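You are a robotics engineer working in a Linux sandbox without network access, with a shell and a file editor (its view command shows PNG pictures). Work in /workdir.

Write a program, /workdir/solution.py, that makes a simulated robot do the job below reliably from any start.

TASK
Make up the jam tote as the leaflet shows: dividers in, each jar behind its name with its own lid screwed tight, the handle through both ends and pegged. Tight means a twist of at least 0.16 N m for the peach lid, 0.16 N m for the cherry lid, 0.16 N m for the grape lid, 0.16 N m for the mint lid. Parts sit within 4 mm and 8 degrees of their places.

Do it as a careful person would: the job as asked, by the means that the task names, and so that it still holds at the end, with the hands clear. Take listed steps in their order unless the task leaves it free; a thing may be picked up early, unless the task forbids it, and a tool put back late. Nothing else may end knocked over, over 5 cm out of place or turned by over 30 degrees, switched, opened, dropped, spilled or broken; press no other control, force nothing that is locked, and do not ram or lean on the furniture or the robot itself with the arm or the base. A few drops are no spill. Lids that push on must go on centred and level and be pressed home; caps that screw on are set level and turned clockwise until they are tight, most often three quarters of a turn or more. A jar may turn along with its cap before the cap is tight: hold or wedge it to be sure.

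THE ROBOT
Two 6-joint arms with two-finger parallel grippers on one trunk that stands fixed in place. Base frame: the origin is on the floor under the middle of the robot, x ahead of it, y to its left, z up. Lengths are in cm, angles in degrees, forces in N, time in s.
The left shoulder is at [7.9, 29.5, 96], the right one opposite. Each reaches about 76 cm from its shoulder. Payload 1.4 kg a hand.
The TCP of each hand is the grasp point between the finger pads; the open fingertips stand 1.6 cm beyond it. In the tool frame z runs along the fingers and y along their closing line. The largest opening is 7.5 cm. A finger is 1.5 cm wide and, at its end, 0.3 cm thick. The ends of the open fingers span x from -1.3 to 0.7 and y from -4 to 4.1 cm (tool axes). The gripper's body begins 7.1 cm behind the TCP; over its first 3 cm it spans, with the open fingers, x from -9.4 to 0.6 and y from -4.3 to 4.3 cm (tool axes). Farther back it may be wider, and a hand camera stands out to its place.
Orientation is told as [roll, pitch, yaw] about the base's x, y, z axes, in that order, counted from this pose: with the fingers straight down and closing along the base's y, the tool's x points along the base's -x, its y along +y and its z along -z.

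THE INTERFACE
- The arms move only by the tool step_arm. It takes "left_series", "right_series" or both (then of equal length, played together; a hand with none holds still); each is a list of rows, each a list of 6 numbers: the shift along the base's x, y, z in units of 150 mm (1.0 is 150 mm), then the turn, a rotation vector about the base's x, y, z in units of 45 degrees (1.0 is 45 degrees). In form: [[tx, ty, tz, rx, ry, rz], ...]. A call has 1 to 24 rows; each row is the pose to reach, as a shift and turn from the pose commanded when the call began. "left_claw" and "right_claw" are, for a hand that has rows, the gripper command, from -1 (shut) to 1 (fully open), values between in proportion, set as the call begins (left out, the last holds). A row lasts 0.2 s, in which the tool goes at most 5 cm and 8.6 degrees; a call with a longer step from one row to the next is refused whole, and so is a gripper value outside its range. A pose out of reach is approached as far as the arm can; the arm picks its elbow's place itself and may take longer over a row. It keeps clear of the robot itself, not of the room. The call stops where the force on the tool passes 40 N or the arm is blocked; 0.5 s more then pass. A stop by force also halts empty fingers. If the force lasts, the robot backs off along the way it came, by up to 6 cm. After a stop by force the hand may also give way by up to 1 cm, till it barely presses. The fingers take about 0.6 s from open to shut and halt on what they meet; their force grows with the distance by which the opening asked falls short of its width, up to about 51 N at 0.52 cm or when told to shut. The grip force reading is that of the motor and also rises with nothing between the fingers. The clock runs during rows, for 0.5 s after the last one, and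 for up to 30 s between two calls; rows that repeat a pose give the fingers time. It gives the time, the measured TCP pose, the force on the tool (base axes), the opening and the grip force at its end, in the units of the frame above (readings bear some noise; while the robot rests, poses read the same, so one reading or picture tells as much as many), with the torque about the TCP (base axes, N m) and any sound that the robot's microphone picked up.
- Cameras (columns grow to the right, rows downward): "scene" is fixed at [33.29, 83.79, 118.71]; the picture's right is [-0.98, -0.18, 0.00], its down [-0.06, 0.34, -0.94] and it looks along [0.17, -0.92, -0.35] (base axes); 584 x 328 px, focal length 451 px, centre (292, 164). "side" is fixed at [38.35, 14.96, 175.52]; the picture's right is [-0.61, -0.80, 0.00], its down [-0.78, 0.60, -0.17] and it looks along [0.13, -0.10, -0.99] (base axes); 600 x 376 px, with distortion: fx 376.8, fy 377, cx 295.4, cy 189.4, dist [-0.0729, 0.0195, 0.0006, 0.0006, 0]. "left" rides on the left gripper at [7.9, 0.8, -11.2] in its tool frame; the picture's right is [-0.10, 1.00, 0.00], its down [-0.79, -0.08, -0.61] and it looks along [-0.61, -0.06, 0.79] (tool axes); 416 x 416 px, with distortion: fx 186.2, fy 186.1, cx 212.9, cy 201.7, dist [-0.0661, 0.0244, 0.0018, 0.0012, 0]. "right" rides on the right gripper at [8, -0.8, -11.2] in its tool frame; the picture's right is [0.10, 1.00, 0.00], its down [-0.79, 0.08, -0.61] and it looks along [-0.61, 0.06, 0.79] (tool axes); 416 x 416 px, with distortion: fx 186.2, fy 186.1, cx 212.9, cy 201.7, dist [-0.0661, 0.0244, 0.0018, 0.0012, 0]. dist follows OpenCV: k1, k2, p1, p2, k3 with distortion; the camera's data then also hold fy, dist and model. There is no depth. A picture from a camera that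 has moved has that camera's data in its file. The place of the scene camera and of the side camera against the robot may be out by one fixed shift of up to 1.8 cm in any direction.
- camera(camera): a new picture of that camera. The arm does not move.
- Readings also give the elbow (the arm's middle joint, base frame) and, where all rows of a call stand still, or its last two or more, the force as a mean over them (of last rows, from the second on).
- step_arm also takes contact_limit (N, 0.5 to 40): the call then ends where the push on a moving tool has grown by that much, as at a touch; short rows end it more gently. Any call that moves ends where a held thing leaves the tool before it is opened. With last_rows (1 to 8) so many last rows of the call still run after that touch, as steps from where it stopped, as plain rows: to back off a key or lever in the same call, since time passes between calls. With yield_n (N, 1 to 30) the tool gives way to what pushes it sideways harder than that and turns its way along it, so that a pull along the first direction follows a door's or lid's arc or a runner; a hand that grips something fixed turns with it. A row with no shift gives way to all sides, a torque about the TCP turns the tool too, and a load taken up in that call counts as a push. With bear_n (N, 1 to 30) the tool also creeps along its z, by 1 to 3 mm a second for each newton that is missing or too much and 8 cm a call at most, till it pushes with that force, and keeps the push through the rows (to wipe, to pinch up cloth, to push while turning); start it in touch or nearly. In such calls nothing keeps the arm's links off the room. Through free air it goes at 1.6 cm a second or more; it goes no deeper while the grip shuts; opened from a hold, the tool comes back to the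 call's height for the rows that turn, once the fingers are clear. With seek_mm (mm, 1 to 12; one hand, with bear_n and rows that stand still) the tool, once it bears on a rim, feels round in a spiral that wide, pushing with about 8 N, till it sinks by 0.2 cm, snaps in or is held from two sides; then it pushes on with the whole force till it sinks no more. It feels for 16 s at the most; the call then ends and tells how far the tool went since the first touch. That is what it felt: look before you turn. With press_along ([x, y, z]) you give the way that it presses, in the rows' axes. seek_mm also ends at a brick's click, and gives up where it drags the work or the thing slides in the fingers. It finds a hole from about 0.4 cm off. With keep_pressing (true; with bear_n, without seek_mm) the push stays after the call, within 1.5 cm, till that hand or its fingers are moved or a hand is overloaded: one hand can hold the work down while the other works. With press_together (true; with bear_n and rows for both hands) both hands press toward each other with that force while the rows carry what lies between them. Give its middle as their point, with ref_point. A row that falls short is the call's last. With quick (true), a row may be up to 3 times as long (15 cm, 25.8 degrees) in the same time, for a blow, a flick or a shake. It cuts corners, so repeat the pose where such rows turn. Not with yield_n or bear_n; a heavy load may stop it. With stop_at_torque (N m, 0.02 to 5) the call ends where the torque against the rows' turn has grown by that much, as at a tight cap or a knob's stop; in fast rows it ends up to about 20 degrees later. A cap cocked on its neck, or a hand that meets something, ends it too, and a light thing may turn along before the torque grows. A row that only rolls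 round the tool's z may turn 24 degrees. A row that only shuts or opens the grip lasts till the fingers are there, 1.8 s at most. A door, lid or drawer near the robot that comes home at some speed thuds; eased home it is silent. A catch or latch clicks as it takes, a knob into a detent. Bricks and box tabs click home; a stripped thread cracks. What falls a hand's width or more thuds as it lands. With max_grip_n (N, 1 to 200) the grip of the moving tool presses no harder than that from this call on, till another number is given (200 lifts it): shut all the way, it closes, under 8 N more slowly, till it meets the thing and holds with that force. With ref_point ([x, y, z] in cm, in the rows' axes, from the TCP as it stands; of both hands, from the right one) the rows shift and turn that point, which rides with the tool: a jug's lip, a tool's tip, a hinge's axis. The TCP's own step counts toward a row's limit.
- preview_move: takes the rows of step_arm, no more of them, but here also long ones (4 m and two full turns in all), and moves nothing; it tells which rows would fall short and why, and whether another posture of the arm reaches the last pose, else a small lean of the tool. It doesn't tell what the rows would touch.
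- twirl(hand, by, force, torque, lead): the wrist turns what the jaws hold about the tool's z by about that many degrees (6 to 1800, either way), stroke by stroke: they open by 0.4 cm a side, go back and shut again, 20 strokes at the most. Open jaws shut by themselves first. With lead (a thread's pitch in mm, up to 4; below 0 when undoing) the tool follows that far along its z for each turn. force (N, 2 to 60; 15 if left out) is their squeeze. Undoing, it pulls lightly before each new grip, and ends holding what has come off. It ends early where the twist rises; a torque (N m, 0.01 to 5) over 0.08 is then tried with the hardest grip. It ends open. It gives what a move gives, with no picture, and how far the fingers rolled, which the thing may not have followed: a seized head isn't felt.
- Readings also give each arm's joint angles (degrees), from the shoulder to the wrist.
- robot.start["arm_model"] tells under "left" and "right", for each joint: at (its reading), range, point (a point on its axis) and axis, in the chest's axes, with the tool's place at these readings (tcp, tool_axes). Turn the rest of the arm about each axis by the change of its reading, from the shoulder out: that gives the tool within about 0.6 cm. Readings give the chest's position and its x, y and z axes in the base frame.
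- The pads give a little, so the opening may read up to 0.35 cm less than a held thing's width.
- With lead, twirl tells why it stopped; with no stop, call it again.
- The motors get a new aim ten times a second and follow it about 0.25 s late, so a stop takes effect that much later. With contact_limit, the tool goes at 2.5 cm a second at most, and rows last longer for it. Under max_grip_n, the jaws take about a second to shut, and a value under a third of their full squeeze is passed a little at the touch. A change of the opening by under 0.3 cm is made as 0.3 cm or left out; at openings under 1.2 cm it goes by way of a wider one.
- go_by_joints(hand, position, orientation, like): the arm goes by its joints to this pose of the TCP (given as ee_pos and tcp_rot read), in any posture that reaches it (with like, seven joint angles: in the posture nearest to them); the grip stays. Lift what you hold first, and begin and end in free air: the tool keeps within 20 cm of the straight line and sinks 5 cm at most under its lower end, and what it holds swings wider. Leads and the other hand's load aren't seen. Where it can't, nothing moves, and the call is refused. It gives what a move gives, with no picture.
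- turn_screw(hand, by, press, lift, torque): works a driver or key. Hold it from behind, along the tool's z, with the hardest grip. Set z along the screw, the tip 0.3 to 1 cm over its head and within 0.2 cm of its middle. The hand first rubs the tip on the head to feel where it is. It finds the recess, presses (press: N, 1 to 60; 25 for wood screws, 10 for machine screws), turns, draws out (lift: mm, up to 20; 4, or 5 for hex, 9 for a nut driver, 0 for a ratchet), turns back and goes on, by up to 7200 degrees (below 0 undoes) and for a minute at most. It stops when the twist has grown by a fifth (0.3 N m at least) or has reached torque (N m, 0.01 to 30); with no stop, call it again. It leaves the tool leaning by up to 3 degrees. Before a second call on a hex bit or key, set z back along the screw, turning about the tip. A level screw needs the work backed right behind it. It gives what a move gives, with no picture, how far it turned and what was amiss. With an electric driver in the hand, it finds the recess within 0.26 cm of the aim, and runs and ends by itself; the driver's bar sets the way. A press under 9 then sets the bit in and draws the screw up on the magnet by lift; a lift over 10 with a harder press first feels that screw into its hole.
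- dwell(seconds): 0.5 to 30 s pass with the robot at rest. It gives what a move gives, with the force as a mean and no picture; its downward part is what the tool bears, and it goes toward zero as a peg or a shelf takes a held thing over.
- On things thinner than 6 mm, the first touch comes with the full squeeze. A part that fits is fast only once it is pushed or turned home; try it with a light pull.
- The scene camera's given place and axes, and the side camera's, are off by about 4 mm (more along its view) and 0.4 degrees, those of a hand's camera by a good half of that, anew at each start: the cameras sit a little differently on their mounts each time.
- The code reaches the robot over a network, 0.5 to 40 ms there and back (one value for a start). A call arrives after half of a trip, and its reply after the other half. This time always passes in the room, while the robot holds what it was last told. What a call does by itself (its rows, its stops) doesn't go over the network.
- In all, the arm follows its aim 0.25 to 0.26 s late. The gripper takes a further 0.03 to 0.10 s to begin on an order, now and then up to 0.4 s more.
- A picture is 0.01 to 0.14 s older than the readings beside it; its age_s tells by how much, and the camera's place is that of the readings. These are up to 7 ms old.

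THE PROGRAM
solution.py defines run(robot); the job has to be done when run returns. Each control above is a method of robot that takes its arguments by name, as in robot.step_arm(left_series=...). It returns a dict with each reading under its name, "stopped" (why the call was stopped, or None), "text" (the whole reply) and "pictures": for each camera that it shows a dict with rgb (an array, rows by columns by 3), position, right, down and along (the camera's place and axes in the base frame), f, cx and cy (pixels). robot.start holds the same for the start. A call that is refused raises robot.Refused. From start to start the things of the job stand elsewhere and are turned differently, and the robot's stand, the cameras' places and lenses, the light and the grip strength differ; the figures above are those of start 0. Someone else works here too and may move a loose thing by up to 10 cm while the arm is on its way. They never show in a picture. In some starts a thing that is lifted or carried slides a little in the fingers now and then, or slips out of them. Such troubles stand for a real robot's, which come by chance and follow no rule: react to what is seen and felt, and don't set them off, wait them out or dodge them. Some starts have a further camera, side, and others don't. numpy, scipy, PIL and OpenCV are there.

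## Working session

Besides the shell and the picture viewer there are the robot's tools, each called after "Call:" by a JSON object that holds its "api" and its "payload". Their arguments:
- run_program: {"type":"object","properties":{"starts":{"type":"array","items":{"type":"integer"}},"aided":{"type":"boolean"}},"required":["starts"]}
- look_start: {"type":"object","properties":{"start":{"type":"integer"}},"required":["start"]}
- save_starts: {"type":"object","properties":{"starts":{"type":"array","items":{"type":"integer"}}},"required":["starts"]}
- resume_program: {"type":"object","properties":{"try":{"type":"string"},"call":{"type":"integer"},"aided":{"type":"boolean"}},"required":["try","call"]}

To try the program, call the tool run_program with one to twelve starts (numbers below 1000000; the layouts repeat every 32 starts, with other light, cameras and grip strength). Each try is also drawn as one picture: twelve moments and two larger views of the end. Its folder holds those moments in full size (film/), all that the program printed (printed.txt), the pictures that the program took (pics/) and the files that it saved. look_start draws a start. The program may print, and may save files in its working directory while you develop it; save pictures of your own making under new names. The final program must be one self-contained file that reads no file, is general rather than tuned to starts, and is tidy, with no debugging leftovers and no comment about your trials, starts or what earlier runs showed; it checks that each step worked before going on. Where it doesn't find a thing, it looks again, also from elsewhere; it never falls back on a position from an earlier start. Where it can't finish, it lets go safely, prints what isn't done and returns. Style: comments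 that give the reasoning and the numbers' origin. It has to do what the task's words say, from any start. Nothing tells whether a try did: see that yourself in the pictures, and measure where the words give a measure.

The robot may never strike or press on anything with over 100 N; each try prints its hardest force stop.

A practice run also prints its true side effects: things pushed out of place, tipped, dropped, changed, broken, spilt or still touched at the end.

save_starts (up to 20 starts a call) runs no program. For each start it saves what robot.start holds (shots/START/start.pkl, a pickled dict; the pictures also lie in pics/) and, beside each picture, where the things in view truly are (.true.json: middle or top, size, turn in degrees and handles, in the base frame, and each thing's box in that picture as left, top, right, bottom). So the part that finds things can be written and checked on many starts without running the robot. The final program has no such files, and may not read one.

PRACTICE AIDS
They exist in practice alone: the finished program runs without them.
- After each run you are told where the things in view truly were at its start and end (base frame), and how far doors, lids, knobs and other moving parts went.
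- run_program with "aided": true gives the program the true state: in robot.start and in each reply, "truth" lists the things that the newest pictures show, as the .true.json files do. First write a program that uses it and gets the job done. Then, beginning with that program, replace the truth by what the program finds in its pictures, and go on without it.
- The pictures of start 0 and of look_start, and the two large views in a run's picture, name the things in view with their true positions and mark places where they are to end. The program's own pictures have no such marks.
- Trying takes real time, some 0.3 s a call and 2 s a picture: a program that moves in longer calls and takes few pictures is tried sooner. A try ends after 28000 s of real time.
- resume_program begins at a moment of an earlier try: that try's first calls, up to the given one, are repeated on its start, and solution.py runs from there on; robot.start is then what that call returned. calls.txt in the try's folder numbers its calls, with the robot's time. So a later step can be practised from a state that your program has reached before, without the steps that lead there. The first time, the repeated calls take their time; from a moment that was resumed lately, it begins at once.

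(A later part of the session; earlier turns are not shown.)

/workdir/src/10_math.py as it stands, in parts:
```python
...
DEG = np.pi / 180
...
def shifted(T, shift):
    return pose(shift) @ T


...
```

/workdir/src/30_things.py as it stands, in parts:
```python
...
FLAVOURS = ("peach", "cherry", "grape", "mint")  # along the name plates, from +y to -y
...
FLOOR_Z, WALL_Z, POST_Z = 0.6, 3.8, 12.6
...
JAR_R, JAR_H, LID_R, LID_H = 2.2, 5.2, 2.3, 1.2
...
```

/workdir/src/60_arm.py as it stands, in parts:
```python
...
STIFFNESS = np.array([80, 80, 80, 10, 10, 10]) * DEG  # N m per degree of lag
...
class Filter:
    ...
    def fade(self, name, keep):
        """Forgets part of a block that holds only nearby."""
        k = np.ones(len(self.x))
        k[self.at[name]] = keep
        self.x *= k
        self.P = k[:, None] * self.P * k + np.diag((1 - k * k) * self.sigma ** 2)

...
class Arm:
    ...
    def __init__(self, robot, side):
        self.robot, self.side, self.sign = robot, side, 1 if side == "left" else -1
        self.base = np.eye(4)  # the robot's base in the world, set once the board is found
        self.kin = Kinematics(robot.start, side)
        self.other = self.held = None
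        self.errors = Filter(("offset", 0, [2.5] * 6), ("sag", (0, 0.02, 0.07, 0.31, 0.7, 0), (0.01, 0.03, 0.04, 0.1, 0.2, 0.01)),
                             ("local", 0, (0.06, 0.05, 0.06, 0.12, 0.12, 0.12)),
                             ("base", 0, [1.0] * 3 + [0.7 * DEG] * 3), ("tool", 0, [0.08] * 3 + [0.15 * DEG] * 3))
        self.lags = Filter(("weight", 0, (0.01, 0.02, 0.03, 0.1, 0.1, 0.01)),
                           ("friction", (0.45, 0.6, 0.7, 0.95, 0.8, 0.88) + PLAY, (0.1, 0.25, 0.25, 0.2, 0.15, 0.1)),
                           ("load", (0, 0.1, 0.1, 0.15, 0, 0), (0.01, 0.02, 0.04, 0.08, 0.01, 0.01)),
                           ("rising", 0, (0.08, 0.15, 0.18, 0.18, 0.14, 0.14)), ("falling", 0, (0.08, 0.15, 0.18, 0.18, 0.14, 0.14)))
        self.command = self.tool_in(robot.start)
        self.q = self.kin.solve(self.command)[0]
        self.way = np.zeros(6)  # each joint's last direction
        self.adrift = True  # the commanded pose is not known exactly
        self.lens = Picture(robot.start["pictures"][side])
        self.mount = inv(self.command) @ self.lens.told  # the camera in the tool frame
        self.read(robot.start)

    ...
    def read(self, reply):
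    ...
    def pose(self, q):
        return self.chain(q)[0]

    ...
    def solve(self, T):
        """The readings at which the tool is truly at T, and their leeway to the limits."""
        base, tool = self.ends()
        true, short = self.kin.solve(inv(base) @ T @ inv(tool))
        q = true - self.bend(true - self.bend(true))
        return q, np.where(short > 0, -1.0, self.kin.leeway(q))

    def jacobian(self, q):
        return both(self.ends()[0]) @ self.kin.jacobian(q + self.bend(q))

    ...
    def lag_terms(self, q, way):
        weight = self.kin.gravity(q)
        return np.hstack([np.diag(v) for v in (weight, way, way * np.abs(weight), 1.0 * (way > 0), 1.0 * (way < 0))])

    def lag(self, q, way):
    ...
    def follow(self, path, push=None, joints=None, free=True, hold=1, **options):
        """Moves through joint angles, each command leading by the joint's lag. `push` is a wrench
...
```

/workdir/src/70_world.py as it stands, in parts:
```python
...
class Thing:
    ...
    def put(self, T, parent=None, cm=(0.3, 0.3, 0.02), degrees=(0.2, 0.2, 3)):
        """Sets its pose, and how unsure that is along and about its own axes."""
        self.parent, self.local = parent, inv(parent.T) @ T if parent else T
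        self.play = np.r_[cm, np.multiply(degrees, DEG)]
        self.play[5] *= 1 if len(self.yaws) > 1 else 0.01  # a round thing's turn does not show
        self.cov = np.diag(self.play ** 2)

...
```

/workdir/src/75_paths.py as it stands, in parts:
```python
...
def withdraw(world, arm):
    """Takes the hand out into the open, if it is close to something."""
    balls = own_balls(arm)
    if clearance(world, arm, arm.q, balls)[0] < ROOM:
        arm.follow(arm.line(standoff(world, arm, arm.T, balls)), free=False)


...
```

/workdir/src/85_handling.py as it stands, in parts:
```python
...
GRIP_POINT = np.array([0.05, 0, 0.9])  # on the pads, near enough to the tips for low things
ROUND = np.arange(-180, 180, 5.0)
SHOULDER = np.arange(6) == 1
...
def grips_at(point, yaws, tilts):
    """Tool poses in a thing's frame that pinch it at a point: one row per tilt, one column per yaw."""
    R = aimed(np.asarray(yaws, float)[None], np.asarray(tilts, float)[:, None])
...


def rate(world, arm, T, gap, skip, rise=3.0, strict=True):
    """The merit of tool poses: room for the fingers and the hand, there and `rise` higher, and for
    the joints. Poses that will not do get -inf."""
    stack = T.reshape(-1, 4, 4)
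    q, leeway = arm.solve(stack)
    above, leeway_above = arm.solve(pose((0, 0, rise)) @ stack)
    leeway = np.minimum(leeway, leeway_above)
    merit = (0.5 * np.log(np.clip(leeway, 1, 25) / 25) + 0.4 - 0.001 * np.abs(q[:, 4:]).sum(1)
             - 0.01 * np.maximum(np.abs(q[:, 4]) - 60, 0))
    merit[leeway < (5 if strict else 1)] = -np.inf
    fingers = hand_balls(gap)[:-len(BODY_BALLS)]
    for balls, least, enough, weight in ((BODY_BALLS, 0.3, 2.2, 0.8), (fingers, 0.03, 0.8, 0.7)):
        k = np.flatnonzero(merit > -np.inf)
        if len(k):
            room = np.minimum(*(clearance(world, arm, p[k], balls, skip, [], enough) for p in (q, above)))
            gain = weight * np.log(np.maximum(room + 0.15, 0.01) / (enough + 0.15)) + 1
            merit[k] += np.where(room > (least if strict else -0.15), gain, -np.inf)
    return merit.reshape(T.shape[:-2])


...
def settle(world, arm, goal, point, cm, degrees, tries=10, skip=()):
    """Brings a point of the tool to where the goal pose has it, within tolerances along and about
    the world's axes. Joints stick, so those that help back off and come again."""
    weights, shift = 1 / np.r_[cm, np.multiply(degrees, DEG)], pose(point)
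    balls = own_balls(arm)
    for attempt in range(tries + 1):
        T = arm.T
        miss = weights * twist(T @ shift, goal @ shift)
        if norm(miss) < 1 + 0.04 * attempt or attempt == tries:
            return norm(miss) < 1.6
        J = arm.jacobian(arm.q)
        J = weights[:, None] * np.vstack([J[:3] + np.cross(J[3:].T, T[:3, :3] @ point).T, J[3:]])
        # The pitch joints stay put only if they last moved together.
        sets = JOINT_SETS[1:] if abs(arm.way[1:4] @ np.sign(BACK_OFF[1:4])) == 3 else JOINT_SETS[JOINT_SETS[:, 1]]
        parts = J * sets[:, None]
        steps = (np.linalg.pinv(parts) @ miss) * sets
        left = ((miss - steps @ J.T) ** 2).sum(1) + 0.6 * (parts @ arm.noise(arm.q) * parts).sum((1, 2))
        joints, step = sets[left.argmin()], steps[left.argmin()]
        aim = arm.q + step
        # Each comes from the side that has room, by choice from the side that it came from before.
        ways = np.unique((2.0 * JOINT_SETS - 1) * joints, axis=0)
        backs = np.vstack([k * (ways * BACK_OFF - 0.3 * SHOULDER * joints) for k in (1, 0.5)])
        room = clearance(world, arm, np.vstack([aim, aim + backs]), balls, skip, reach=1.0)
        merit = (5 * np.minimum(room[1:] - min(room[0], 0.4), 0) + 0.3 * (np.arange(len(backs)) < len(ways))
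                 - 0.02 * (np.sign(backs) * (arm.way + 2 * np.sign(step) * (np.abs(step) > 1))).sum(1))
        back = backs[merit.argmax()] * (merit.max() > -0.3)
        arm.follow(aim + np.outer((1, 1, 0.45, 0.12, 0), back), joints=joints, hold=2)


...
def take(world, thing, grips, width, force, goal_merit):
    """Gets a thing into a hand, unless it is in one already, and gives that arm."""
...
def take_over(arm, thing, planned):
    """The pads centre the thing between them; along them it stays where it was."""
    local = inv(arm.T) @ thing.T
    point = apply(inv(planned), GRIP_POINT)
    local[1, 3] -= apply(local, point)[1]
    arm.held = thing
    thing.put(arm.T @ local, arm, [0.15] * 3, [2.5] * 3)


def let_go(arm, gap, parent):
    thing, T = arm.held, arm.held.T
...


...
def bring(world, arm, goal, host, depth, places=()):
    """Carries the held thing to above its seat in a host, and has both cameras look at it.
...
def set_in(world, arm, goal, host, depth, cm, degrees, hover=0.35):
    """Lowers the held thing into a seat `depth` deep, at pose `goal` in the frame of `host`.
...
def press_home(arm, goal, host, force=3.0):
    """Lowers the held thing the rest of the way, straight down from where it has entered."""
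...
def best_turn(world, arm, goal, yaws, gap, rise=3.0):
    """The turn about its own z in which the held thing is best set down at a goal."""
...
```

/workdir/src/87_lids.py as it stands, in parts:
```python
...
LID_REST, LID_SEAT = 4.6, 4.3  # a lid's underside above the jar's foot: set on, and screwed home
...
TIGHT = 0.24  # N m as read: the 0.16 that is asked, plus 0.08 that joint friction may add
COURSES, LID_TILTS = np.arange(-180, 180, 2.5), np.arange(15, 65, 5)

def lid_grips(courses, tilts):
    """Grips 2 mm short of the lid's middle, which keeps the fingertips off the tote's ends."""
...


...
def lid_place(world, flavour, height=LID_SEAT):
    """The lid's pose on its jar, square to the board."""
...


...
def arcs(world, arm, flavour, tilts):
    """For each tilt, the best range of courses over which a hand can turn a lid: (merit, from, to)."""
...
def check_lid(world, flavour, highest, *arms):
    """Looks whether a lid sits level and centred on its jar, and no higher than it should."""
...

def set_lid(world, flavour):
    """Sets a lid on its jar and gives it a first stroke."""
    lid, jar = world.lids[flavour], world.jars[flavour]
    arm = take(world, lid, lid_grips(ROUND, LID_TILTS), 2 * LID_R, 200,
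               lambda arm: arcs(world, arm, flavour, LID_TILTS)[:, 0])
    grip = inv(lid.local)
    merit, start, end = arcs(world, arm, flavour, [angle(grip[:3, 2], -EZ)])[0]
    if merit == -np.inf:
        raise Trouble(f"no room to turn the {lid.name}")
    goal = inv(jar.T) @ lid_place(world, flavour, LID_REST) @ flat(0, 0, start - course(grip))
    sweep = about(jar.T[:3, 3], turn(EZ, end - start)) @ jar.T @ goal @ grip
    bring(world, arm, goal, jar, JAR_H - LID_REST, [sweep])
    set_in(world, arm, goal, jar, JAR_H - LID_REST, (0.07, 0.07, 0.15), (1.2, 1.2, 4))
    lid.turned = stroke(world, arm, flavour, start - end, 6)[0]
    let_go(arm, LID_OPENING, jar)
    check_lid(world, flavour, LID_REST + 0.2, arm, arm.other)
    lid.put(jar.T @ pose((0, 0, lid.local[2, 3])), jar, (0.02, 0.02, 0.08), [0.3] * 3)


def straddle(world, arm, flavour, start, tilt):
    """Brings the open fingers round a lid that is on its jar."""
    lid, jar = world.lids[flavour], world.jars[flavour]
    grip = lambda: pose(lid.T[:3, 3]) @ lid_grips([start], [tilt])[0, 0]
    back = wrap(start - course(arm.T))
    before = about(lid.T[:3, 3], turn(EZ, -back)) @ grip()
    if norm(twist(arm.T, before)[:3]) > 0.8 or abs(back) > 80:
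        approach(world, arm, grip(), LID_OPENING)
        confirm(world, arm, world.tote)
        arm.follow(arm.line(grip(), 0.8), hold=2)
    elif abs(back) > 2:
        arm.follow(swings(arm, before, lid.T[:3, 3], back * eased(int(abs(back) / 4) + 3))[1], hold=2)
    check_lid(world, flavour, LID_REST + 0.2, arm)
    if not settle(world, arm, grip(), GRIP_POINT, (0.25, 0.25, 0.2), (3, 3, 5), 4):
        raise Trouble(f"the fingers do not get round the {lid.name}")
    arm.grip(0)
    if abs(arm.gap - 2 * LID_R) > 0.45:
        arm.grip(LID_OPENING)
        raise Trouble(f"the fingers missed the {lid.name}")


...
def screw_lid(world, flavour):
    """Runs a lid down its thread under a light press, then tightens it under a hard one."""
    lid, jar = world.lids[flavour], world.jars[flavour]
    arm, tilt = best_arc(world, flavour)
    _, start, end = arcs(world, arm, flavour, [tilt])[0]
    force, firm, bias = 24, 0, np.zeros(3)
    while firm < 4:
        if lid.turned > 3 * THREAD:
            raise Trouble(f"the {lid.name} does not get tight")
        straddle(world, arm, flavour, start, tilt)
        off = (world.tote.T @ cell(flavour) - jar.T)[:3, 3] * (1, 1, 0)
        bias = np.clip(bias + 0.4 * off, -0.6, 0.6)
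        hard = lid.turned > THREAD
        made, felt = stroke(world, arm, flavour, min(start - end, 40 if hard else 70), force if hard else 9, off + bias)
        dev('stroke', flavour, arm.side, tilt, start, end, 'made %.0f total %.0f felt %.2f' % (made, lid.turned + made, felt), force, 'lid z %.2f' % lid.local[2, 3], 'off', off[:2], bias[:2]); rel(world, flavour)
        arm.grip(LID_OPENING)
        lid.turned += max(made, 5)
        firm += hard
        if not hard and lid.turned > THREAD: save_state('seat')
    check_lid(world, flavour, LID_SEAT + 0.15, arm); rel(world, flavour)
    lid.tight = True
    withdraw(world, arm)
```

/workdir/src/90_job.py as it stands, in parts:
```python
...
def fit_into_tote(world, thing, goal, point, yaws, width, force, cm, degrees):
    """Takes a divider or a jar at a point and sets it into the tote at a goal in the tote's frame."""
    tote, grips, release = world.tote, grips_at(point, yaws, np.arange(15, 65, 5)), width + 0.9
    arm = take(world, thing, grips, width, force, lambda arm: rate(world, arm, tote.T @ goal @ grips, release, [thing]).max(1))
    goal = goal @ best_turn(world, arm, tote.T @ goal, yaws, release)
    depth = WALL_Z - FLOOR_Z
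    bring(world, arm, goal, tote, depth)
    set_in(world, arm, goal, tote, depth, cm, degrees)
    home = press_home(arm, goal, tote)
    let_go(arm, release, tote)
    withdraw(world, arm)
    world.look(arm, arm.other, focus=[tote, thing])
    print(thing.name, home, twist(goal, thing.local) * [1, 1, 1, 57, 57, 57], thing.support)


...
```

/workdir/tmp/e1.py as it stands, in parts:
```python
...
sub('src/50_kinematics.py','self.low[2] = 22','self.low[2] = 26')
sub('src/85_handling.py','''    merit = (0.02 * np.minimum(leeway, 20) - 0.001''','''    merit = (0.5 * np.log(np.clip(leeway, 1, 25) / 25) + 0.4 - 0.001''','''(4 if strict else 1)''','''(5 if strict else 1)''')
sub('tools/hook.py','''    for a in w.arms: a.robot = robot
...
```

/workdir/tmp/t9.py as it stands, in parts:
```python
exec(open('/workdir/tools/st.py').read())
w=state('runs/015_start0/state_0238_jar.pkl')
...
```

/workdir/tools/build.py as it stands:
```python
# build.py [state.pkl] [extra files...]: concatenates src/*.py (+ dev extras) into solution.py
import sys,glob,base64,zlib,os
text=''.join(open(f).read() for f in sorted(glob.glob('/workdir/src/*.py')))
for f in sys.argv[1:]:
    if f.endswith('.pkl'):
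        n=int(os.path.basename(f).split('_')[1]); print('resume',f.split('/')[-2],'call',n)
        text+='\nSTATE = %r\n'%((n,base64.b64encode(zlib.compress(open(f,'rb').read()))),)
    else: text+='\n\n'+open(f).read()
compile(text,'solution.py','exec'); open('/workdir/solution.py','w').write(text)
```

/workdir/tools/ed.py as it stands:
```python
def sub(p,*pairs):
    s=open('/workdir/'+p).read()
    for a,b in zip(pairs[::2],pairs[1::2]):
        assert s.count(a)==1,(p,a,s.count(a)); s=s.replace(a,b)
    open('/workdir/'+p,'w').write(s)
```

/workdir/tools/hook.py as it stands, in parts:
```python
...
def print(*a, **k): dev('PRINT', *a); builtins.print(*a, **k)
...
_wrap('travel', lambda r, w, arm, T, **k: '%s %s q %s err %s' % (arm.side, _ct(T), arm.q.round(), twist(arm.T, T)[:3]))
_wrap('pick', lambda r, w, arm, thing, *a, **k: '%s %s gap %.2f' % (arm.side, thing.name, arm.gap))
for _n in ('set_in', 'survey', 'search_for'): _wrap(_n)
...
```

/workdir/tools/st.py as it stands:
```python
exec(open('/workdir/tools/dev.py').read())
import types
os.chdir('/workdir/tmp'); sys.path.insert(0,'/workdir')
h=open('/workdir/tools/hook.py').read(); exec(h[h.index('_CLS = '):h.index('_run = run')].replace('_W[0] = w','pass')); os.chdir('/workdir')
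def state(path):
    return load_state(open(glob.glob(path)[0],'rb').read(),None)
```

```bash
cd /workdir && grep -v '\] look\|\] travel' runs/029_start0/dev.txt | cut -c1-200 | head -80; tail -22 runs/029_start0/moves.txt | cut -c1-250
```

```text
[12] search_for calls 0 7.8s 
[12] survey calls 12 8.6s 
[18] settle calls 1 0.0s (True, array([ 0.06, -0.03, -0.05,  0.09,  0.03,  0.13]))
[20] pick calls 8 1.3s left divider gap 0.31
[33] settle calls 6 0.2s (True, array([ 0.01, -0.02,  0.17,  0.33, -0.1 , -0.29]))
[41] settle calls 6 0.2s (True, array([ 0.02,  0.04,  0.13,  0.62, -0.07,  0.18]))
[50] settle calls 3 0.1s (True, array([-0.04, -0.04,  0.06, -0.75,  0.06,  0.03]))
[58] settle calls 6 0.2s (True, array([ 0.02,  0.01,  0.11, -0.79,  0.14, -0.03]))
[60] settle calls 0 0.0s (True, array([-0.03,  0.01,  0.11, -1.  ,  0.3 ,  0.07]))
[61] set_in calls 37 6.9s 
[62] press_home calls 1 0.0s (np.True_, array([-0.08, -0.  ,  0.05,  0.05,  0.29, -0.18]))
[66] PRINT divider True [-0.08 -0.01  0.04  0.13  0.31  0.03] (0.9179788074848871, 15)
[66] STATE divider
[73] settle calls 1 0.0s (True, array([ 0.11,  0.1 ,  0.03,  0.07, -0.04,  0.05]))
[75] pick calls 9 1.4s left divider gap 0.31
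[84] settle calls 1 0.0s (True, array([ 0.05, -0.02,  0.05, -0.29, -0.03,  0.13]))
[85] set_in calls 5 1.3s 
[86] press_home calls 1 0.0s (np.True_, array([ 0.02, -0.07,  0.07,  0.11,  0.21,  0.02]))
[90] PRINT divider True [ 0.01 -0.05 -0.03  0.2  -0.29  0.05] (0.7156597628066588, 47)
[90] STATE divider
[98] settle calls 2 0.1s (True, array([ 0.08,  0.03,  0.03, -0.05, -0.23, -0.18]))
[100] pick calls 10 1.2s left peach jar gap 3.77
[117] settle calls 8 0.3s (True, array([-0.03, -0.09,  0.06,  0.34,  0.65,  0.81]))
[119] settle calls 0 0.0s (True, array([-0.09,  0.  ,  0.06,  0.22,  0.88,  0.69]))
[120] set_in calls 14 2.5s 
[121] press_home calls 1 0.0s (np.True_, array([-0.11,  0.08,  0.07,  0.05,  0.46, -0.1 ]))
[125] PRINT peach jar True [-0.18  0.1   0.05 -0.54  0.33 -0.09] (0.5844420290760545, 53)
[125] STATE jar
[131] settle calls 1 0.0s (True, array([-0.05, -0.12,  0.02, -0.09,  0.02, -0.15]))
[133] pick calls 8 0.9s left mint jar gap 3.71
[147] settle calls 4 0.1s (True, array([-0.03, -0.02, -0.02,  0.39, -0.23, -0.05]))
[150] settle calls 1 0.0s (True, array([ 0.05, -0.05,  0.07, -0.38,  0.17, -0.13]))
[152] settle calls 0 0.0s (True, array([ 0.01,  0.01,  0.11, -0.38, -0.23, -0.22]))
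[153] set_in calls 13 3.3s 
[154] press_home calls 1 0.0s (np.True_, array([-0.15,  0.2 , -0.01,  0.46,  0.57,  0.18]))
[158] PRINT mint jar True [-0.2   0.26 -0.02 -0.02  0.38  0.18] (0.6941508022286399, 70)
[158] STATE jar
[165] settle calls 2 0.1s (True, array([-0.05, -0.11,  0.09,  0.1 ,  0.03, -0.11]))
[167] pick calls 9 1.4s left grape jar gap 3.81
[175] settle calls 2 0.1s (True, array([-0.04, -0.01,  0.07,  0.13, -0.1 , -1.09]))
[176] set_in calls 6 1.3s 
[177] press_home calls 1 0.0s (np.True_, array([-0.04,  0.02,  0.01, -0.02,  0.27,  0.07]))
[181] PRINT grape jar True [-0.02  0.04 -0.02  0.17  0.1   0.07] (0.42467630611881413, 93)
[181] STATE jar
[187] settle calls 1 0.0s (True, array([-0.06, -0.03, -0.11, -0.01,  0.23, -0.24]))
[189] pick calls 8 1.4s left cherry jar gap 3.84
[206] settle calls 10 0.3s (False, array([ 0.14,  0.03,  0.52, -0.23, -0.38, -0.53]))
[218] settle calls 10 0.3s (False, array([ 0.1 , -0.07,  0.45,  0.11, -0.49, -0.5 ]))
[219] set_in calls 26 3.6s 
[220] press_home calls 1 0.0s (np.True_, array([-0.09,  0.01,  0.04, -0.05,  0.12,  0.02]))
[224] PRINT cherry jar True [-0.04 -0.03 -0.01  0.01  0.53  0.02] (0.6444645221335611, 73)
[224] STATE jar
[230] settle calls 1 0.0s (True, array([-0.06,  0.11, -0.06,  0.29,  0.08,  0.21]))
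[232] pick calls 8 1.2s right peach lid gap 4.39
[242] settle calls 1 0.0s (True, array([-0.07, -0.02, -0.02,  0.1 ,  0.22,  0.43]))
[258] settle calls 10 0.4s (False, array([ 0.24, -0.14, -0.08, -0.03, -0.06, -0.27]))
[270] settle calls 10 0.4s (False, array([ 0.2 , -0.05,  0.09, -0.4 , -0.28, -0.68]))
[273] set_in calls 35 4.2s 
[273] Traceback (most recent call last):
  File "solution.py", line 1991, in run
    else: _run(_Robot(robot))
          ~~~~^^^^^^^^^^^^^^^
  File "solution.py", line 1907, in run
    work(World(robot))
    ~~~~^^^^^^^^^^^^^^
  File "solution.py", line 1899, in work
    set_lid(world, flavour)
    ~~~~~~~^^^^^^^^^^^^^^^^
  File "solution.py", line 1802, in set_lid
    lid.turned = stroke(world, arm, flavour, start - end, 6)[0]
                 ~~~~~~^^^^^^^^^^^^^^^^^^^^^^^^^^^^^^^^^^^^^
  File "solution.py", line 1765, in stroke
    T, q = swings(arm, start, axis, -degrees * shares, drift)
           ~~~~~~^^^^^^^^^^^^^^^^^^^^^^^^^^^^^^^^^^^^^^^^^^^^
  File "solution.py", line 1755, in swings
    raise Trouble("a turn is out of reach")
<run_path>.Trouble: a turn is out of reach

[273] STATE end
[250] r q [ 38.1 -21.7  26.2  39.4 -18.1 -12.8] asked [ 0.   -0.54  0.22 -0.69 -0.4   0.21] first [ 0.   -1.94  2.42 -1.79  0.9   1.71] miss [-0.07 -0.51  1.62 -0.67  0.25  0.15] j 011111 xyz miss [-0.12 -0.28 -0.37] F [-3.5 -2.8 -1.8]
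[251] r q [ 38.1 -20.4  23.3  41.2 -18.4 -13.2] asked [ 0.    0.63 -1.84  0.85 -0.58 -0.44] first [ 0.   -0.77  0.36 -0.25  0.72  1.06] miss [-0.02  0.69 -1.03  0.99  0.21  0.11] j 011111 xyz miss [-0.03 -0.13 -0.3 ] F [-3.9 -2.7 -1.8]
[252] r q [ 38.1 -20.9  23.8  40.9 -18.8 -13.2] asked [ 0.   -0.61  0.89 -0.88 -0.32 -0.21] first [ 0.   -2.01  3.09 -1.98  0.98  1.29] miss [-0.02  0.13 -0.4   0.5  -0.02  0.15] j 011111 xyz miss [-0.04 -0.05  0.01] F [-4.1 -2.7 -1. ]
[253] r q [ 38.1 -20.7  23.8  41.2 -19.  -14.6] asked [ 0.    0.    0.    0.   -0.32 -1.18] first [0.   0.   0.   0.   0.98 0.32] miss [-0.02  0.14  0.02  0.36  0.09 -0.22] j 000011 xyz miss [-0.08 -0.15 -0.25] F [-3.8 -3.4 -0.9]
[254] r q [ 37.9 -20.1  23.3  41.2 -19.2 -13.6] asked [ 0.   -0.15  0.13 -0.67  0.    0.97] first [ 0.   -1.55  2.33 -1.77  0.    2.47] miss [-0.21  0.73 -0.64  0.67 -0.21  0.05] j 011101 xyz miss [-0.01 -0.24 -0.51] F [-1.6 -1.2 -0.4]
[255] r q [ 38.3 -21.9  27.2  38.9 -16.8 -11.7] asked [ 0.65 -1.77  2.74 -2.22  2.26  1.83] first [ 0.05 -0.97  0.54 -1.12  0.96  0.33] miss [-0.16 -0.    1.17 -0.14  0.21  0.07] j 111111 xyz miss [-0.16 -0.44 -0.74] F [ 4.1  2.3 -2.1]
[256] r q [ 38.4 -21.6  25.3  40.1 -17.5 -12.7] asked [ 0.    0.39 -1.93  0.75 -0.98 -0.81] first [ 0.    1.19 -4.13  1.85  0.32 -2.31] miss [ 0.07 -0.09  0.02  0.45  0.25 -0.14] j 011111 xyz miss [-0.11 -0.09 -0.02] F [ 3.   2.2 -1.2]
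[257] r q [ 38.5 -21.4  25.4  39.9 -17.8 -12.7] asked [ 0.    0.12 -0.09 -0.41  0.    0.15] first [ 0.   -1.28  2.11 -1.51  0.   -1.35] miss [ 0.11  0.08  0.13  0.22 -0.29 -0.21] j 011101 xyz miss [-0.24  0.04 -0.22] F [-4.  -3.  -1.7]
[258] r q [ 38.7 -22.2  26.4  39.  -17.  -11.8] asked [ 0.   -0.4   0.53 -0.74  0.88  0.93] first [ 0.   -1.8   2.73 -1.84  2.18 -0.57] miss [ 0.2  -0.38  0.55 -0.13 -0.13 -0.05] j 011111 xyz miss [-0.24  0.13  0.08] F [-3.6 -1.6 -0.3]
[261] r q [ 38.7 -22.   26.4  39.1 -17.1 -11.5] asked [ 0.    0.44 -0.39 -0.17  0.    0.  ] first [ 0.   -0.96  1.81 -1.27  0.    0.  ] miss [-0.03 -0.26  0.3   0.31 -0.03  0.34] j 011100 xyz miss [-0.13 -0.11  0.02] F [-3.9 -4.  -1.1]
[262] r q [ 38.6 -22.   26.5  38.9 -17.3 -11.7] asked [ 0.    0.2  -0.15 -0.44  0.   -0.14] first [ 0.   -1.2   2.05 -1.54  0.   -1.64] miss [-0.09 -0.21  0.25  0.2  -0.2  -0.07] j 011101 xyz miss [-0.07 -0.11  0.03] F [-3.9 -3.4 -0.1]
[263] r q [ 38.7 -22.   26.6  38.9 -17.5 -12.8] asked [ 0.    0.6  -1.08  0.5  -0.41 -0.97] first [ 0.   -0.8   1.12 -0.6   0.89 -2.47] miss [ 0.11 -0.54  1.25 -0.53  0.2  -0.09] j 011111 xyz miss [-0.17 -0.07 -0.12] F [-4.8 -4.3 -0.8]
[264] r q [ 38.7 -21.3  24.6  40.5 -17.8 -13.3] asked [ 0.    0.68 -1.62  0.91  0.   -0.48] first [ 0.   -0.72  0.58 -0.19  0.   -1.98] miss [-0.05 -0.   -0.41  0.73 -0.31 -0.06] j 011101 xyz miss [-0.1  -0.05  0.12] F [-2.7 -4.5 -0.7]
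[265] r q [ 38.6 -21.4  25.6  39.6 -17.2 -12.5] asked [ 0.   -0.28  1.05 -1.3   0.39  0.87] first [ 0.    0.52 -1.15 -0.2   1.69 -0.63] miss [-0.08  0.16 -0.07  0.39  0.17 -0.08] j 011111 xyz miss [-0.01 -0.2  -0.22] F [ 4.6  3.4 -1.7]
[266] r q [ 38.6 -21.1  25.1  39.7 -17.4 -12.6] asked [ 0.   -0.02 -0.21 -0.16 -0.51 -0.23] first [ 0.    0.78 -2.41  0.94  0.79 -1.73] miss [ 0.01  0.35 -0.26  0.26  0.35  0.12] j 011111 xyz miss [ 0.01 -0.1  -0.28] F [ 6.2  2.6 -2. ]
[267] r q [ 38.6 -22.2  26.7  38.9 -17.7 -12.2] asked [ 0.   -0.73  1.12 -1.    0.    0.94] first [ 0.   -2.13  3.32 -2.1   0.   -0.56] miss [ 0.04 -0.42  0.46  0.21 -0.27 -0.53] j 011101 xyz miss [-0.18 -0.03  0.12] F [-4.5 -4.4 -1.6]
[268] r q [ 38.6 -20.8  24.3  40.3 -18.  -12.9] asked [ 0.    0.88 -1.52  0.75  0.   -0.86] first [ 0.   -0.52  0.68 -0.35  0.   -2.36] miss [-0.03  0.56 -0.85  0.66 -0.31  0.14] j 011101 xyz miss [-0.07  0.02 -0.18] F [-4.4 -4.  -0.1]
[269] r q [ 38.7 -21.   24.6  39.7 -17.3 -12.5] asked [ 0.   -0.72  1.23 -0.98  0.36  0.29] first [ 0.   -2.12  3.43 -2.08  1.66 -1.21] miss [ 0.05  0.46 -0.92  0.33  0.26  0.15] j 011111 xyz miss [0.11 0.09 0.02] F [-3.4 -3.2 -1.2]
[270] r q [ 38.7 -22.2  27.1  38.3 -17.8 -12.3] asked [ 0.   -0.54  1.08 -0.45  0.    0.  ] first [ 0.   -1.94  3.28 -1.55  0.    0.  ] miss [ 0.   -0.57  1.41 -0.92 -0.46  0.17] j 011100 xyz miss [-0.19  0.03 -0.09] F [-4.7 -4.  -0.6]
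[271] r q [ 38.6 -21.2  25.1  39.8 -17.9 -12.4] asked [0.   0.83 0.   0.   0.   0.  ] first [0.   0.83 0.   0.   0.   0.  ] miss [-0.02  0.09 -1.99  1.49 -0.07 -0.02] j 010000 xyz miss [0.18 0.16 0.89] F [-4.9 -4.  -1. ]
[272] r q [ 38.6 -20.7  24.5  39.8 -17.8 -12.3] asked [0.   0.81 0.   0.   0.   0.  ] first [0.   0.81 0.   0.   0.   0.  ] miss [-0.02 -0.3  -0.58  0.04  0.07  0.07] j 010000 xyz miss [0.23 0.17 0.69] F [ 1.4  0.2 -0.4]
[273] r q [ 38.7 -20.2  24.9  39.3 -17.8 -12.3] asked [0.   0.64 0.   0.   0.   0.  ] first [0.   0.64 0.   0.   0.   0.  ] miss [ 0.05 -0.12  0.32 -0.58  0.06  0.02] j 010000 xyz miss [0.05 0.1  0.04] F [-3.  -3.1 -0.4]
```

```bash
cd /workdir && awk -F'[][]' '($2>=24 && $2<=61) || ($2>=193 && $2<=203)' runs/029_start0/moves.txt | sed 's/first \[[^]]*\]//' | cut -c1-220; awk -F'[][]' '($2>=24 && $2<=61)' runs/029_start0/dev.txt | grep look | cut -c1-250
```

```text
[25] l q [-24.1 -52.2  89.4   5.5 -15.1 -13.2] asked [ 0.24  2.33  1.5  -4.    0.8   0.33]  miss [-0.07 -0.11 -0.11  0.21 -0.07  0.01] j - xyz miss [ 0.   -0.05  0.11] F [-0.1  0.1  1.1]
[28] l q [-23.9 -51.1  89.3   4.4 -14.5 -13.5] asked [ 0.    0.93 -0.33 -0.8   0.   -0.27]  miss [ 0.19  0.15  0.24 -0.31  0.56 -0.05] j 011101 xyz miss [-0.05  0.03 -0.22] F [ 2.6 -2.4 -0.2]
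[29] l q [-23.9 -51.2  89.1   4.7 -14.5 -13.2] asked [ 0.   -0.25 -0.07  0.14  0.    0.  ]  miss [ 0.04  0.14 -0.13  0.17  0.03  0.28] j 011100 xyz miss [ 0.    0.05 -0.09] F [ 2.1 -2.2 -1.4]
[30] l q [-23.9 -51.3  89.2   4.8 -14.6 -13.8] asked [ 0.    0.    0.    0.    0.   -0.48]  miss [-0.03 -0.11  0.16  0.07 -0.09 -0.16] j 000001 xyz miss [-0.09  0.02 -0.01] F [ 1.7 -1.4 -1.1]
[31] l q [-23.9 -51.1  88.9   5.  -14.5 -13.7] asked [ 0.   -0.01 -0.06 -0.19  0.    0.22]  miss [-0.02  0.19 -0.27  0.45  0.08 -0.12] j 011101 xyz miss [-0.04 -0.03 -0.12] F [ 2.1 -1.5 -0.2]
[32] l q [-23.9 -51.2  89.2   4.7 -14.6 -13.6] asked [ 0.   -0.19  0.31 -0.52  0.    0.4 ]  miss [ 0.04  0.08  0.03  0.2  -0.06 -0.23] j 011101 xyz miss [-0.07  0.08 -0.14] F [ 1.6 -1.3 -0.4]
[33] l q [-23.9 -51.1  89.3   4.4 -14.5 -13.7] asked [ 0.   -0.08 -0.06 -0.11  0.   -0.19]  miss [-0.    0.2   0.08 -0.25  0.03  0.05] j 011101 xyz miss [-0.01  0.   -0.16] F [ 2.5 -0.7 -1. ]
[36] l q [-23.9 -51.5  89.4   5.  -14.6 -13.5] asked [ 0.   -0.48  0.02  0.73  0.    0.17]  miss [ 0.04  0.13  0.13 -0.1  -0.01  0.06] j 011101 xyz miss [-0.06  0.07 -0.17] F [ 2.5 -1.  -0.4]
[37] l q [-23.8 -51.4  89.1   5.3 -14.5 -13.9] asked [ 0.   -0.13 -0.15  0.15  0.   -0.34]  miss [ 0.07  0.16 -0.12  0.18  0.04 -0.12] j 011101 xyz miss [-0.    0.05 -0.12] F [ 2.5 -1.3 -1. ]
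[38] l q [-23.8 -51.5  89.3   5.  -14.4 -14.1] asked [ 0.    0.    0.    0.    0.   -0.35]  miss [ 0.02 -0.01  0.19 -0.31  0.07  0.19] j 000001 xyz miss [-0.01  0.02 -0.03] F [ 1.9 -0.4 -1.1]
[39] l q [-23.7 -51.5  89.2   5.5 -14.1 -13.7] asked [ 0.   -0.2   0.02  0.03  0.18  0.26]  miss [ 0.03  0.17 -0.2   0.4   0.17  0.15] j 011111 xyz miss [-0.05  0.01 -0.14] F [ 1.2 -0.8 -1. ]
[40] l q [-23.7 -51.5  89.1   5.3 -13.7 -13.3] asked [ 0.   -0.19  0.26 -0.48  0.    0.  ]  miss [ 0.01  0.2  -0.28  0.31  0.43  0.32] j 011100 xyz miss [-0.01 -0.09 -0.1 ] F [ 2.3 -0.6 -1.2]
[41] l q [-23.7 -51.5  89.6   4.7 -14.  -13.8] asked [ 0.    0.    0.    0.   -0.49 -0.51]  miss [-0.   -0.06  0.42 -0.62  0.16  0.04] j 000011 xyz miss [-0.04 -0.03 -0.05] F [ 2.5 -1.1 -0.6]
[42] l q [-23.7 -51.2  89.7   4.2 -13.8 -13.6] asked [0.   0.98 0.   0.   0.   0.  ]  miss [ 0.04 -0.61  0.12 -0.44  0.2   0.17] j 010000 xyz miss [ 0.2  -0.11  0.57] F [-1.7  0.4  2.9]
[43] l q [-23.7 -51.1  89.6   4.2 -13.8 -13.6] asked [0.   0.65 0.   0.   0.   0.  ]  miss [-0.01 -0.62 -0.04  0.   -0.01 -0.  ] j 010000 xyz miss [ 0.16 -0.08  0.56] F [-2.6  0.6  3.5]
[44] l q [-23.7 -51.1  89.7   4.1 -13.8 -13.6] asked [0.   0.64 0.   0.   0.   0.  ]  miss [-0.05 -0.64  0.05 -0.16 -0.06  0.01] j 010000 xyz miss [ 0.15 -0.1   0.58] F [-1.5  0.4  2.7]
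[45] l q [-23.7 -52.3  89.7   5.6 -14.4 -13.6] asked [-0.19 -0.94 -0.39  1.54 -0.84  0.  ]  miss [ 0.18 -0.23  0.37 -0.02  0.24  0.03] j - xyz miss [-0.11  0.16 -0.03] F [ 0.1  1.1 -1.5]
[48] l q [-24.  -51.5  89.6   4.5 -14.4 -13.6] asked [ 0.    0.82 -0.32 -1.03  0.24 -0.16]  miss [-0.23 -0.    0.22 -0.02 -0.19  0.18] j 011111 xyz miss [-0.17 -0.08 -0.11] F [ 3.2 -0.5 -0.9]
[49] l q [-24.2 -51.2  89.2   4.7 -14.9 -13.8] asked [ 0.    0.11 -0.39  0.17 -0.38  0.06]  miss [-0.26  0.14  0.01 -0.03 -0.11 -0.31] j 011111 xyz miss [-0.11 -0.2  -0.12] F [ 2.  -1.2 -0.3]
[50] l q [-24.1 -51.1  88.9   4.9 -15.3 -13.1] asked [ 0.   -0.02 -0.21  0.19 -0.54  0.59]  miss [ 0.09  0.13 -0.09 -0.01  0.13  0.1 ] j 011111 xyz miss [ 0.05  0.04 -0.07] F [ 1.8 -1.3  0.1]
[53] l q [-24.2 -51.1  88.8   5.3 -15.4 -14.2] asked [ 0.   -0.22 -0.04  0.6  -0.23 -1.08]  miss [-0.1   0.22 -0.03 -0.18  0.12  0.06] j 011111 xyz miss [-0.02 -0.12 -0.13] F [ 2.3 -1.  -1.1]
[54] l q [-24.2 -51.3  88.9   5.3 -15.8 -14. ] asked [ 0.    0.    0.    0.   -0.36  0.08]  miss [ 0.04 -0.14  0.08  0.02 -0.08  0.08] j 000011 xyz miss [-0.    0.07  0.07] F [ 1.3 -1.7 -0.7]
[55] l q [-24.2 -51.3  89.2   5.1 -15.7 -14.2] asked [ 0.    0.    0.    0.    0.17 -0.15]  miss [-0.04 -0.06  0.34 -0.21 -0.   -0.08] j 000011 xyz miss [-0.12  0.01 -0.09] F [ 2.4 -1.8 -0.7]
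[56] l q [-24.2 -51.4  89.2   5.1 -15.4 -13.8] asked [ 0.    0.02 -0.41  0.37  0.    0.32]  miss [ 0.07 -0.05  0.35 -0.35  0.31  0.06] j 011101 xyz miss [-0.07  0.02 -0.09] F [ 3.3 -1.6 -1.3]
[57] l q [-24.3 -51.1  88.7   5.4 -15.5 -14.1] asked [ 0.    0.03 -0.34  0.38 -0.22 -0.35]  miss [-0.09  0.28 -0.14 -0.07  0.07  0.07] j 011111 xyz miss [ 0.   -0.11 -0.15] F [ 2.8 -1.  -0.6]
[58] l q [-24.2 -51.2  88.9   5.3 -15.7 -14.2] asked [ 0.    0.    0.    0.   -0.31  0.1 ]  miss [ 0.04 -0.15  0.23 -0.14  0.13 -0.14] j 000011 xyz miss [-0.05  0.01  0.03] F [ 2.8 -1.6 -1.8]
[61] l q [-24.2 -50.   88.9   5.1 -15.6 -14.1] asked [0. 1. 0. 0. 0. 0.]  miss [ 0.08  0.17 -0.02 -0.22  0.09  0.02] j 010000 xyz miss [ 0.06  0.02 -0.09] F [1.1 0.2 1.1]
[194] l q [-20.7 -37.   43.7  60.5  12.8  25. ] asked [-0.04  0.52  6.26 -7.29 -0.08  0.14]  miss [ 0.07  0.09  0.11  0.54  0.09 -0.08] j - xyz miss [-0.26  0.14 -0.19] F [-1.   0.4 -0.7]
[197] l q [-20.7 -36.3  44.2  59.2  12.9  24.9] asked [ 0.    0.5  -0.51 -0.74  0.   -0.1 ]  miss [ 0.02  0.15  0.96 -0.6   0.08  0.03] j 011101 xyz miss [-0.22  0.08 -0.59] F [ 1.2 -0.6 -2.3]
[198] l q [-20.6 -36.3  43.7  59.4  13.   24.9] asked [ 0.   -0.15 -0.97  0.64  0.    0.14]  miss [ 0.08  0.19  0.47 -0.39  0.1  -0.13] j 011101 xyz miss [-0.08  0.07 -0.39] F [ 3.8 -2.  -0.7]
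[199] l q [-20.6 -36.2  43.2  59.8  13.   24.9] asked [ 0.   -0.22 -0.39  0.29  0.   -0.16]  miss [ 0.03  0.29 -0.03  0.14 -0.03  0.2 ] j 011101 xyz miss [-0.07  0.08 -0.26] F [ 3.8 -0.9 -1.7]
[200] l q [-20.6 -36.1  43.5  59.6  13.   24.3] asked [ 0.   -0.34  0.14 -0.26  0.   -0.57]  miss [-0.    0.43  0.13  0.02  0.05 -0.04] j 011101 xyz miss [-0.15  0.04 -0.46] F [ 3.  -0.3 -1.4]
[201] l q [-20.6 -36.   43.1  60.   13.   24.7] asked [ 0.   -0.41 -0.18  0.04  0.    0.22]  miss [ 0.04  0.54 -0.21  0.35  0.03  0.19] j 011101 xyz miss [-0.12  0.09 -0.41] F [ 3.9 -1.7 -0.9]
[202] l q [-20.6 -36.1  43.2  59.6  13.   24.3] asked [ 0.   -0.57  0.28 -0.43  0.   -0.42]  miss [-0.02  0.51 -0.19  0.04 -0.04 -0.03] j 011101 xyz miss [-0.03  0.   -0.36] F [ 4.  -0.8 -1.7]
[203] l q [-20.6 -35.8  42.7  60.1  13.   24.4] asked [ 0.   -0.51  0.2  -0.05  0.    0.  ]  miss [ 0.02  0.75 -0.69  0.54  0.01  0.06] j 011100 xyz miss [-0.03  0.04 -0.36] F [ 3.9 -1.7 -0.6]
[24] look True 1.2s l 0.78/1701 [-0.07 -0.18 -0.02] r 0.77/1109 [0.34 0.03 0.32] | tote 0.81/1999 [-0.02  0.02  0.01 -0.01 -0.06  0.03] | divider 0.70/43 [-0.16 -0.12  0.01  0.37 -0.26  0.36]
[27] look True 1.2s l 0.79/1616 [-0.    0.06 -0.02] r 0.77/1096 [-0.01  0.01 -0.  ] | tote 0.83/1947 [-0.01 -0.01 -0.   -0.    0.02 -0.05] | divider 0.61/52 [-0.01  0.07 -0.    0.46  0.19  0.1 ]
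[35] look True 1.2s l 0.78/1611 [-0.05 -0.01 -0.07] r 0.77/1140 [ 0.03 -0.03  0.  ] | tote 0.82/1971 [-0.    0.01  0.    0.01  0.03  0.04] | divider 0.62/53 [-0.03 -0.02 -0.06  0.07 -0.3  -0.27]
[47] look True 1.2s l 0.78/1601 [0.02 0.01 0.01] r 0.76/1165 [-0.01 -0.04 -0.01] | tote 0.82/1954 [ 0.01  0.01  0.   -0.   -0.01  0.03] | divider 0.60/52 [-0.01  0.02  0.01  0.08  0.3   0.1 ]
[52] look True 1.2s l 0.78/1614 [-0.01  0.02 -0.03] r 0.76/1161 [ 0.01 -0.01 -0.01] | tote 0.82/1969 [ 0.   -0.01 -0.    0.   -0.   -0.04] | divider 0.63/59 [-0.03 -0.01 -0.01  0.42 -0.3  -0.84]
[60] look True 1.3s l 0.77/1604 [0.03 0.01 0.01] r 0.75/1158 [ 0.01 -0.03 -0.02] | tote 0.82/1963 [-0.    0.01 -0.   -0.01 -0.01  0.01] | divider 0.67/50 [ 0.04  0.02 -0.    0.2  -0.16 -0.09]
```

```bash
cd /workdir && python3 - <<'E'
import sys; sys.path.insert(0, 'tools')
from ed import sub
sub('src/60_arm.py',
'''                           ("load", (0, 0.1''', '''                           ("payload", 0, [0.5]), ("load", (0, 0.1''',
'''        return np.hstack([np.diag(v) for v in (weight, way, way * np.abs(weight), 1.0 * (way > 0), 1.0 * (way < 0))])
''', '''        per_newton = self.kin.jacobian(q)[2] * 0.01 / DEG / STIFFNESS * (self.held is not None)
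        return np.column_stack([np.diag(weight), np.diag(way), per_newton, np.diag(way * np.abs(weight)),
                                np.diag(way > 0), np.diag(way < 0)])
''')
sub('src/85_handling.py',
'''        arm.follow(aim + np.outer((1, 1, 0.45, 0.12, 0), back), joints=joints, hold=2)
''', '''        arm.follow([aim + back], joints=joints, hold=2)
        arm.follow(aim + np.outer((0.45, 0.12, 0), arm.q - aim), joints=joints, hold=2)
''',
'''    arm.held = thing
''', '''    arm.held = thing
    arm.lags.fade("payload", 0)
''',
'''    merit = (0.5 * np.log(np.clip(leeway, 1, 25) / 25) + 0.4 - 0.001 * np.abs(q[:, 4:]).sum(1)
             - 0.01 * np.maximum(np.abs(q[:, 4]) - 60, 0))
''', '''    merit = (0.5 * np.log(np.clip(leeway, 1, 25) / 25) + 0.4 - 0.001 * np.abs(q[:, 4:]).sum(1)
             - 0.01 * np.maximum(np.abs(q[:, 4]) - 60, 0) + np.log(np.clip(q[:, 2], 20, 65) / 65))
''')
E
cat > tmp/t_arcs.py <<'E'
exec(open('/workdir/tools/st.py').read())
w = state('runs/029_start0/state_0224*')
base0 = [a.base.copy() for a in w.arms]
for f in FLAVOURS:
    w.lids[f].put(lid_place(w, f), w.jars[f])
for dy in (0, 5, 10, 15):
    for a, b in zip(w.arms, base0): a.base = shifted(b, (0, dy, 0))
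    for f in FLAVOURS:
        for arm in w.arms:
            r = arcs(w, arm, f, LID_TILTS)
            out = []
            for k in np.argsort(-r[:, 0])[:2]:
                if r[k, 0] > -np.inf:
                    q = arm.solve(lid_place(w, f) @ lid_grips(r[k, 1:], [LID_TILTS[k]])[0])[0]
                    out.append('t%d m%.2f %4.0f..%4.0f elbow %3.0f %3.0f j5 %3.0f %3.0f' % (LID_TILTS[k], *r[k], *q[:, 2], *q[:, 4]))
            print(6 - dy, f.ljust(6), arm.side[0], ' | '.join(out))
E
OMP_NUM_THREADS=1 python3 tmp/t_arcs.py
```

```text
6 peach  l t60 m2.39  -75.. -92 elbow  74  38 j5  58  63 | t55 m2.31  -72.. -92 elbow  74  38 j5  52  58
6 peach  r t50 m2.36   70..  50 elbow  36  47 j5 -27 -10 | t55 m1.97   70..  58 elbow  46  54 j5 -30 -18
6 cherry l t30 m3.65  -20.. -80 elbow  62  38 j5   1  29 | t35 m3.64  -22.. -85 elbow  70  39 j5   3  35
6 cherry r t50 m3.08   75..  40 elbow  49  65 j5 -35  -4 | t45 m3.05   72..  40 elbow  42  56 j5 -30  -4
6 grape  l t40 m3.32  -32.. -75 elbow  70  50 j5   6  34 | t35 m3.23  -32.. -72 elbow  61  44 j5   6  29
6 grape  r t35 m2.85   75..  38 elbow  34  51 j5 -27  -5 | t30 m2.33   60..  38 elbow  32  39 j5 -17  -5
6 mint   l t45 m2.95  -48.. -75 elbow  67  50 j5  16  36 | t50 m2.81  -48.. -72 elbow  74  59 j5  17  38
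6 mint   r t60 m2.51   98..  75 elbow  40  77 j5 -62 -49 | t55 m2.35   98..  75 elbow  37  72 j5 -57 -45
1 peach  l t55 m2.43  -72.. -95 elbow  73  34 j5  49  58 | t60 m2.43  -75.. -95 elbow  74  35 j5  55  63
1 peach  r t45 m2.67   72..  50 elbow  41  53 j5 -29 -12 | t50 m2.61   72..  50 elbow  50  62 j5 -32 -13
1 cherry l t35 m3.44  -22.. -78 elbow  62  40 j5  -0  31 | t30 m3.41  -20.. -72 elbow  51  35 j5  -1  25
1 cherry r t40 m3.28   72..  32 elbow  46  60 j5 -29  -1 | t45 m3.15   72..  42 elbow  54  68 j5 -33  -9
1 grape  l t40 m3.24  -32.. -72 elbow  60  43 j5   3  31 | t50 m3.16  -42.. -75 elbow  74  56 j5  13  40
1 grape  r t35 m3.25   88..  38 elbow  34  63 j5 -34  -8 | t30 m3.17   78..  38 elbow  36  53 j5 -26  -7
1 mint   l t45 m2.79  -48.. -72 elbow  55  40 j5  12  32 | t50 m2.77  -48.. -72 elbow  64  49 j5  13  35
1 mint   r t60 m2.50   98..  75 elbow  40  80 j5 -63 -53 | t55 m2.40   98..  75 elbow  39  76 j5 -58 -48
-4 peach  l t60 m2.48  -75.. -95 elbow  73  36 j5  51  62 | t55 m2.41  -72.. -95 elbow  71  33 j5  46  57
-4 peach  r t45 m2.85   75..  50 elbow  51  66 j5 -34 -15 | t40 m2.74   75..  50 elbow  43  57 j5 -30 -14
-4 cherry l t35 m3.10  -22.. -68 elbow  50  37 j5  -3  25 | t30 m2.71  -20.. -55 elbow  36  32 j5  -3  15
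-4 cherry r t40 m3.31   72..  32 elbow  56  71 j5 -32  -4 | t35 m3.26   70..  35 elbow  50  62 j5 -27  -6
-4 grape  l t50 m3.09  -42.. -72 elbow  64  49 j5   9  35 | t45 m3.04  -40.. -72 elbow  56  40 j5   6  32
-4 grape  r t30 m3.45   88..  38 elbow  37  63 j5 -30  -9 | t25 m3.37   85..  35 elbow  33  53 j5 -25  -7
-4 mint   l t50 m2.58  -48.. -70 elbow  50  37 j5  10  30 | t55 m2.53  -50.. -70 elbow  58  47 j5  13  32
-4 mint   r t60 m2.43   98..  75 elbow  36  80 j5 -63 -56 | t55 m2.37   98..  75 elbow  38  77 j5 -58 -52
-9 peach  l t60 m2.40  -75.. -92 elbow  68  40 j5  48  59 | t55 m2.32  -72.. -92 elbow  66  35 j5  42  55
-9 peach  r t40 m2.89   78..  50 elbow  51  67 j5 -34 -17 | t45 m2.88   78..  50 elbow  57  75 j5 -38 -19
-9 cherry l t35 m1.97  -25.. -45 elbow  32  32 j5  -4   9 | t40 m1.89  -22.. -38 elbow  45  47 j5  -7   4
-9 cherry r t40 m3.33   75..  32 elbow  60  79 j5 -35  -8 | t35 m3.32   72..  32 elbow  56  71 j5 -30  -7
-9 grape  l t55 m2.86  -42.. -70 elbow  59  46 j5   6  33 | t50 m2.86  -42.. -70 elbow  50  37 j5   6  30
-9 grape  r t25 m3.60   90..  38 elbow  38  61 j5 -27 -10 | t30 m3.58   95..  38 elbow  37  70 j5 -32 -12
-9 mint   l t60 m2.12  -50.. -68 elbow  50  41 j5  11  29 | t55 m2.07  -50.. -65 elbow  42  33 j5  10  25
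-9 mint   r t15 m2.86  110..  65 elbow  33  45 j5 -18 -14 | t45 m2.60  -48.. -68 elbow  67  38 j5  40  42
```

```bash
cd /workdir && python3 - <<'E'
import sys; sys.path.insert(0, 'tools')
from ed import sub
s = open('src/87_lids.py').read()
a, b = s.index('def set_lid'), s.index('def straddle')
s = s[:a] + '''def set_lid(world, flavour):
    """Sets a lid on its jar."""
    lid, jar = world.lids[flavour], world.jars[flavour]
    arm = place(world, lid, lid_grips(ROUND, TILTS), 2 * LID_R, 200, jar, pose((0, 0, LID_REST)), ROUND,
                JAR_H - LID_REST, (0.08, 0.08, 0.15), (1.2, 1.2, 6))
    check_lid(world, flavour, LID_REST + 0.2, arm, arm.other)
    lid.put(jar.T @ pose((0, 0, lid.local[2, 3])), jar, (0.02, 0.02, 0.08), [0.3] * 3)
    withdraw(world, arm)


''' + s[b:]
s = s.replace("COURSES, LID_TILTS = np.arange(-180, 180, 2.5), np.arange(15, 65, 5)", "COURSES = np.arange(-180, 180, 2.5)").replace('LID_TILTS', 'TILTS')
open('src/87_lids.py', 'w').write(s)
sub('src/85_handling.py', "ROUND = np.arange(-180, 180, 5.0)", "ROUND, TILTS = np.arange(-180, 180, 5.0), np.arange(15, 65, 5)")
open('src/85_handling.py', 'a').write('''

def place(world, thing, grips, width, force, host, goal, yaws, depth, cm, degrees):
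    """Takes a thing, sets it into its seat in a host at any of some turns, and lets go. Gives the arm."""
    release = width + 0.8
    arm = take(world, thing, grips, width, force,
               lambda arm: rate(world, arm, host.T @ goal @ grips, release, [thing], min(depth + 0.6, 3)).max(1))
    goal = goal @ best_turn(world, arm, host.T @ goal, yaws, release, min(depth + 0.6, 3))
    bring(world, arm, goal, host, depth)
    set_in(world, arm, goal, host, depth, cm, degrees)
    press_home(arm, goal, host)
    let_go(arm, release, host)
    return arm
''')
s = open('src/90_job.py').read()
a, b = s.index("    tote, grips, release"), s.index("    withdraw(world, arm)")
s = s[:a] + '''    tote = world.tote
    arm = place(world, thing, grips_at(point, yaws, TILTS), width, force, tote, goal, yaws, WALL_Z - FLOOR_Z, cm, degrees)
''' + s[b:].replace("thing.name, home,", "thing.name,")
open('src/90_job.py', 'w').write(s)
E
python3 tools/build.py tools/hook.py
```

```text
(no output)
```

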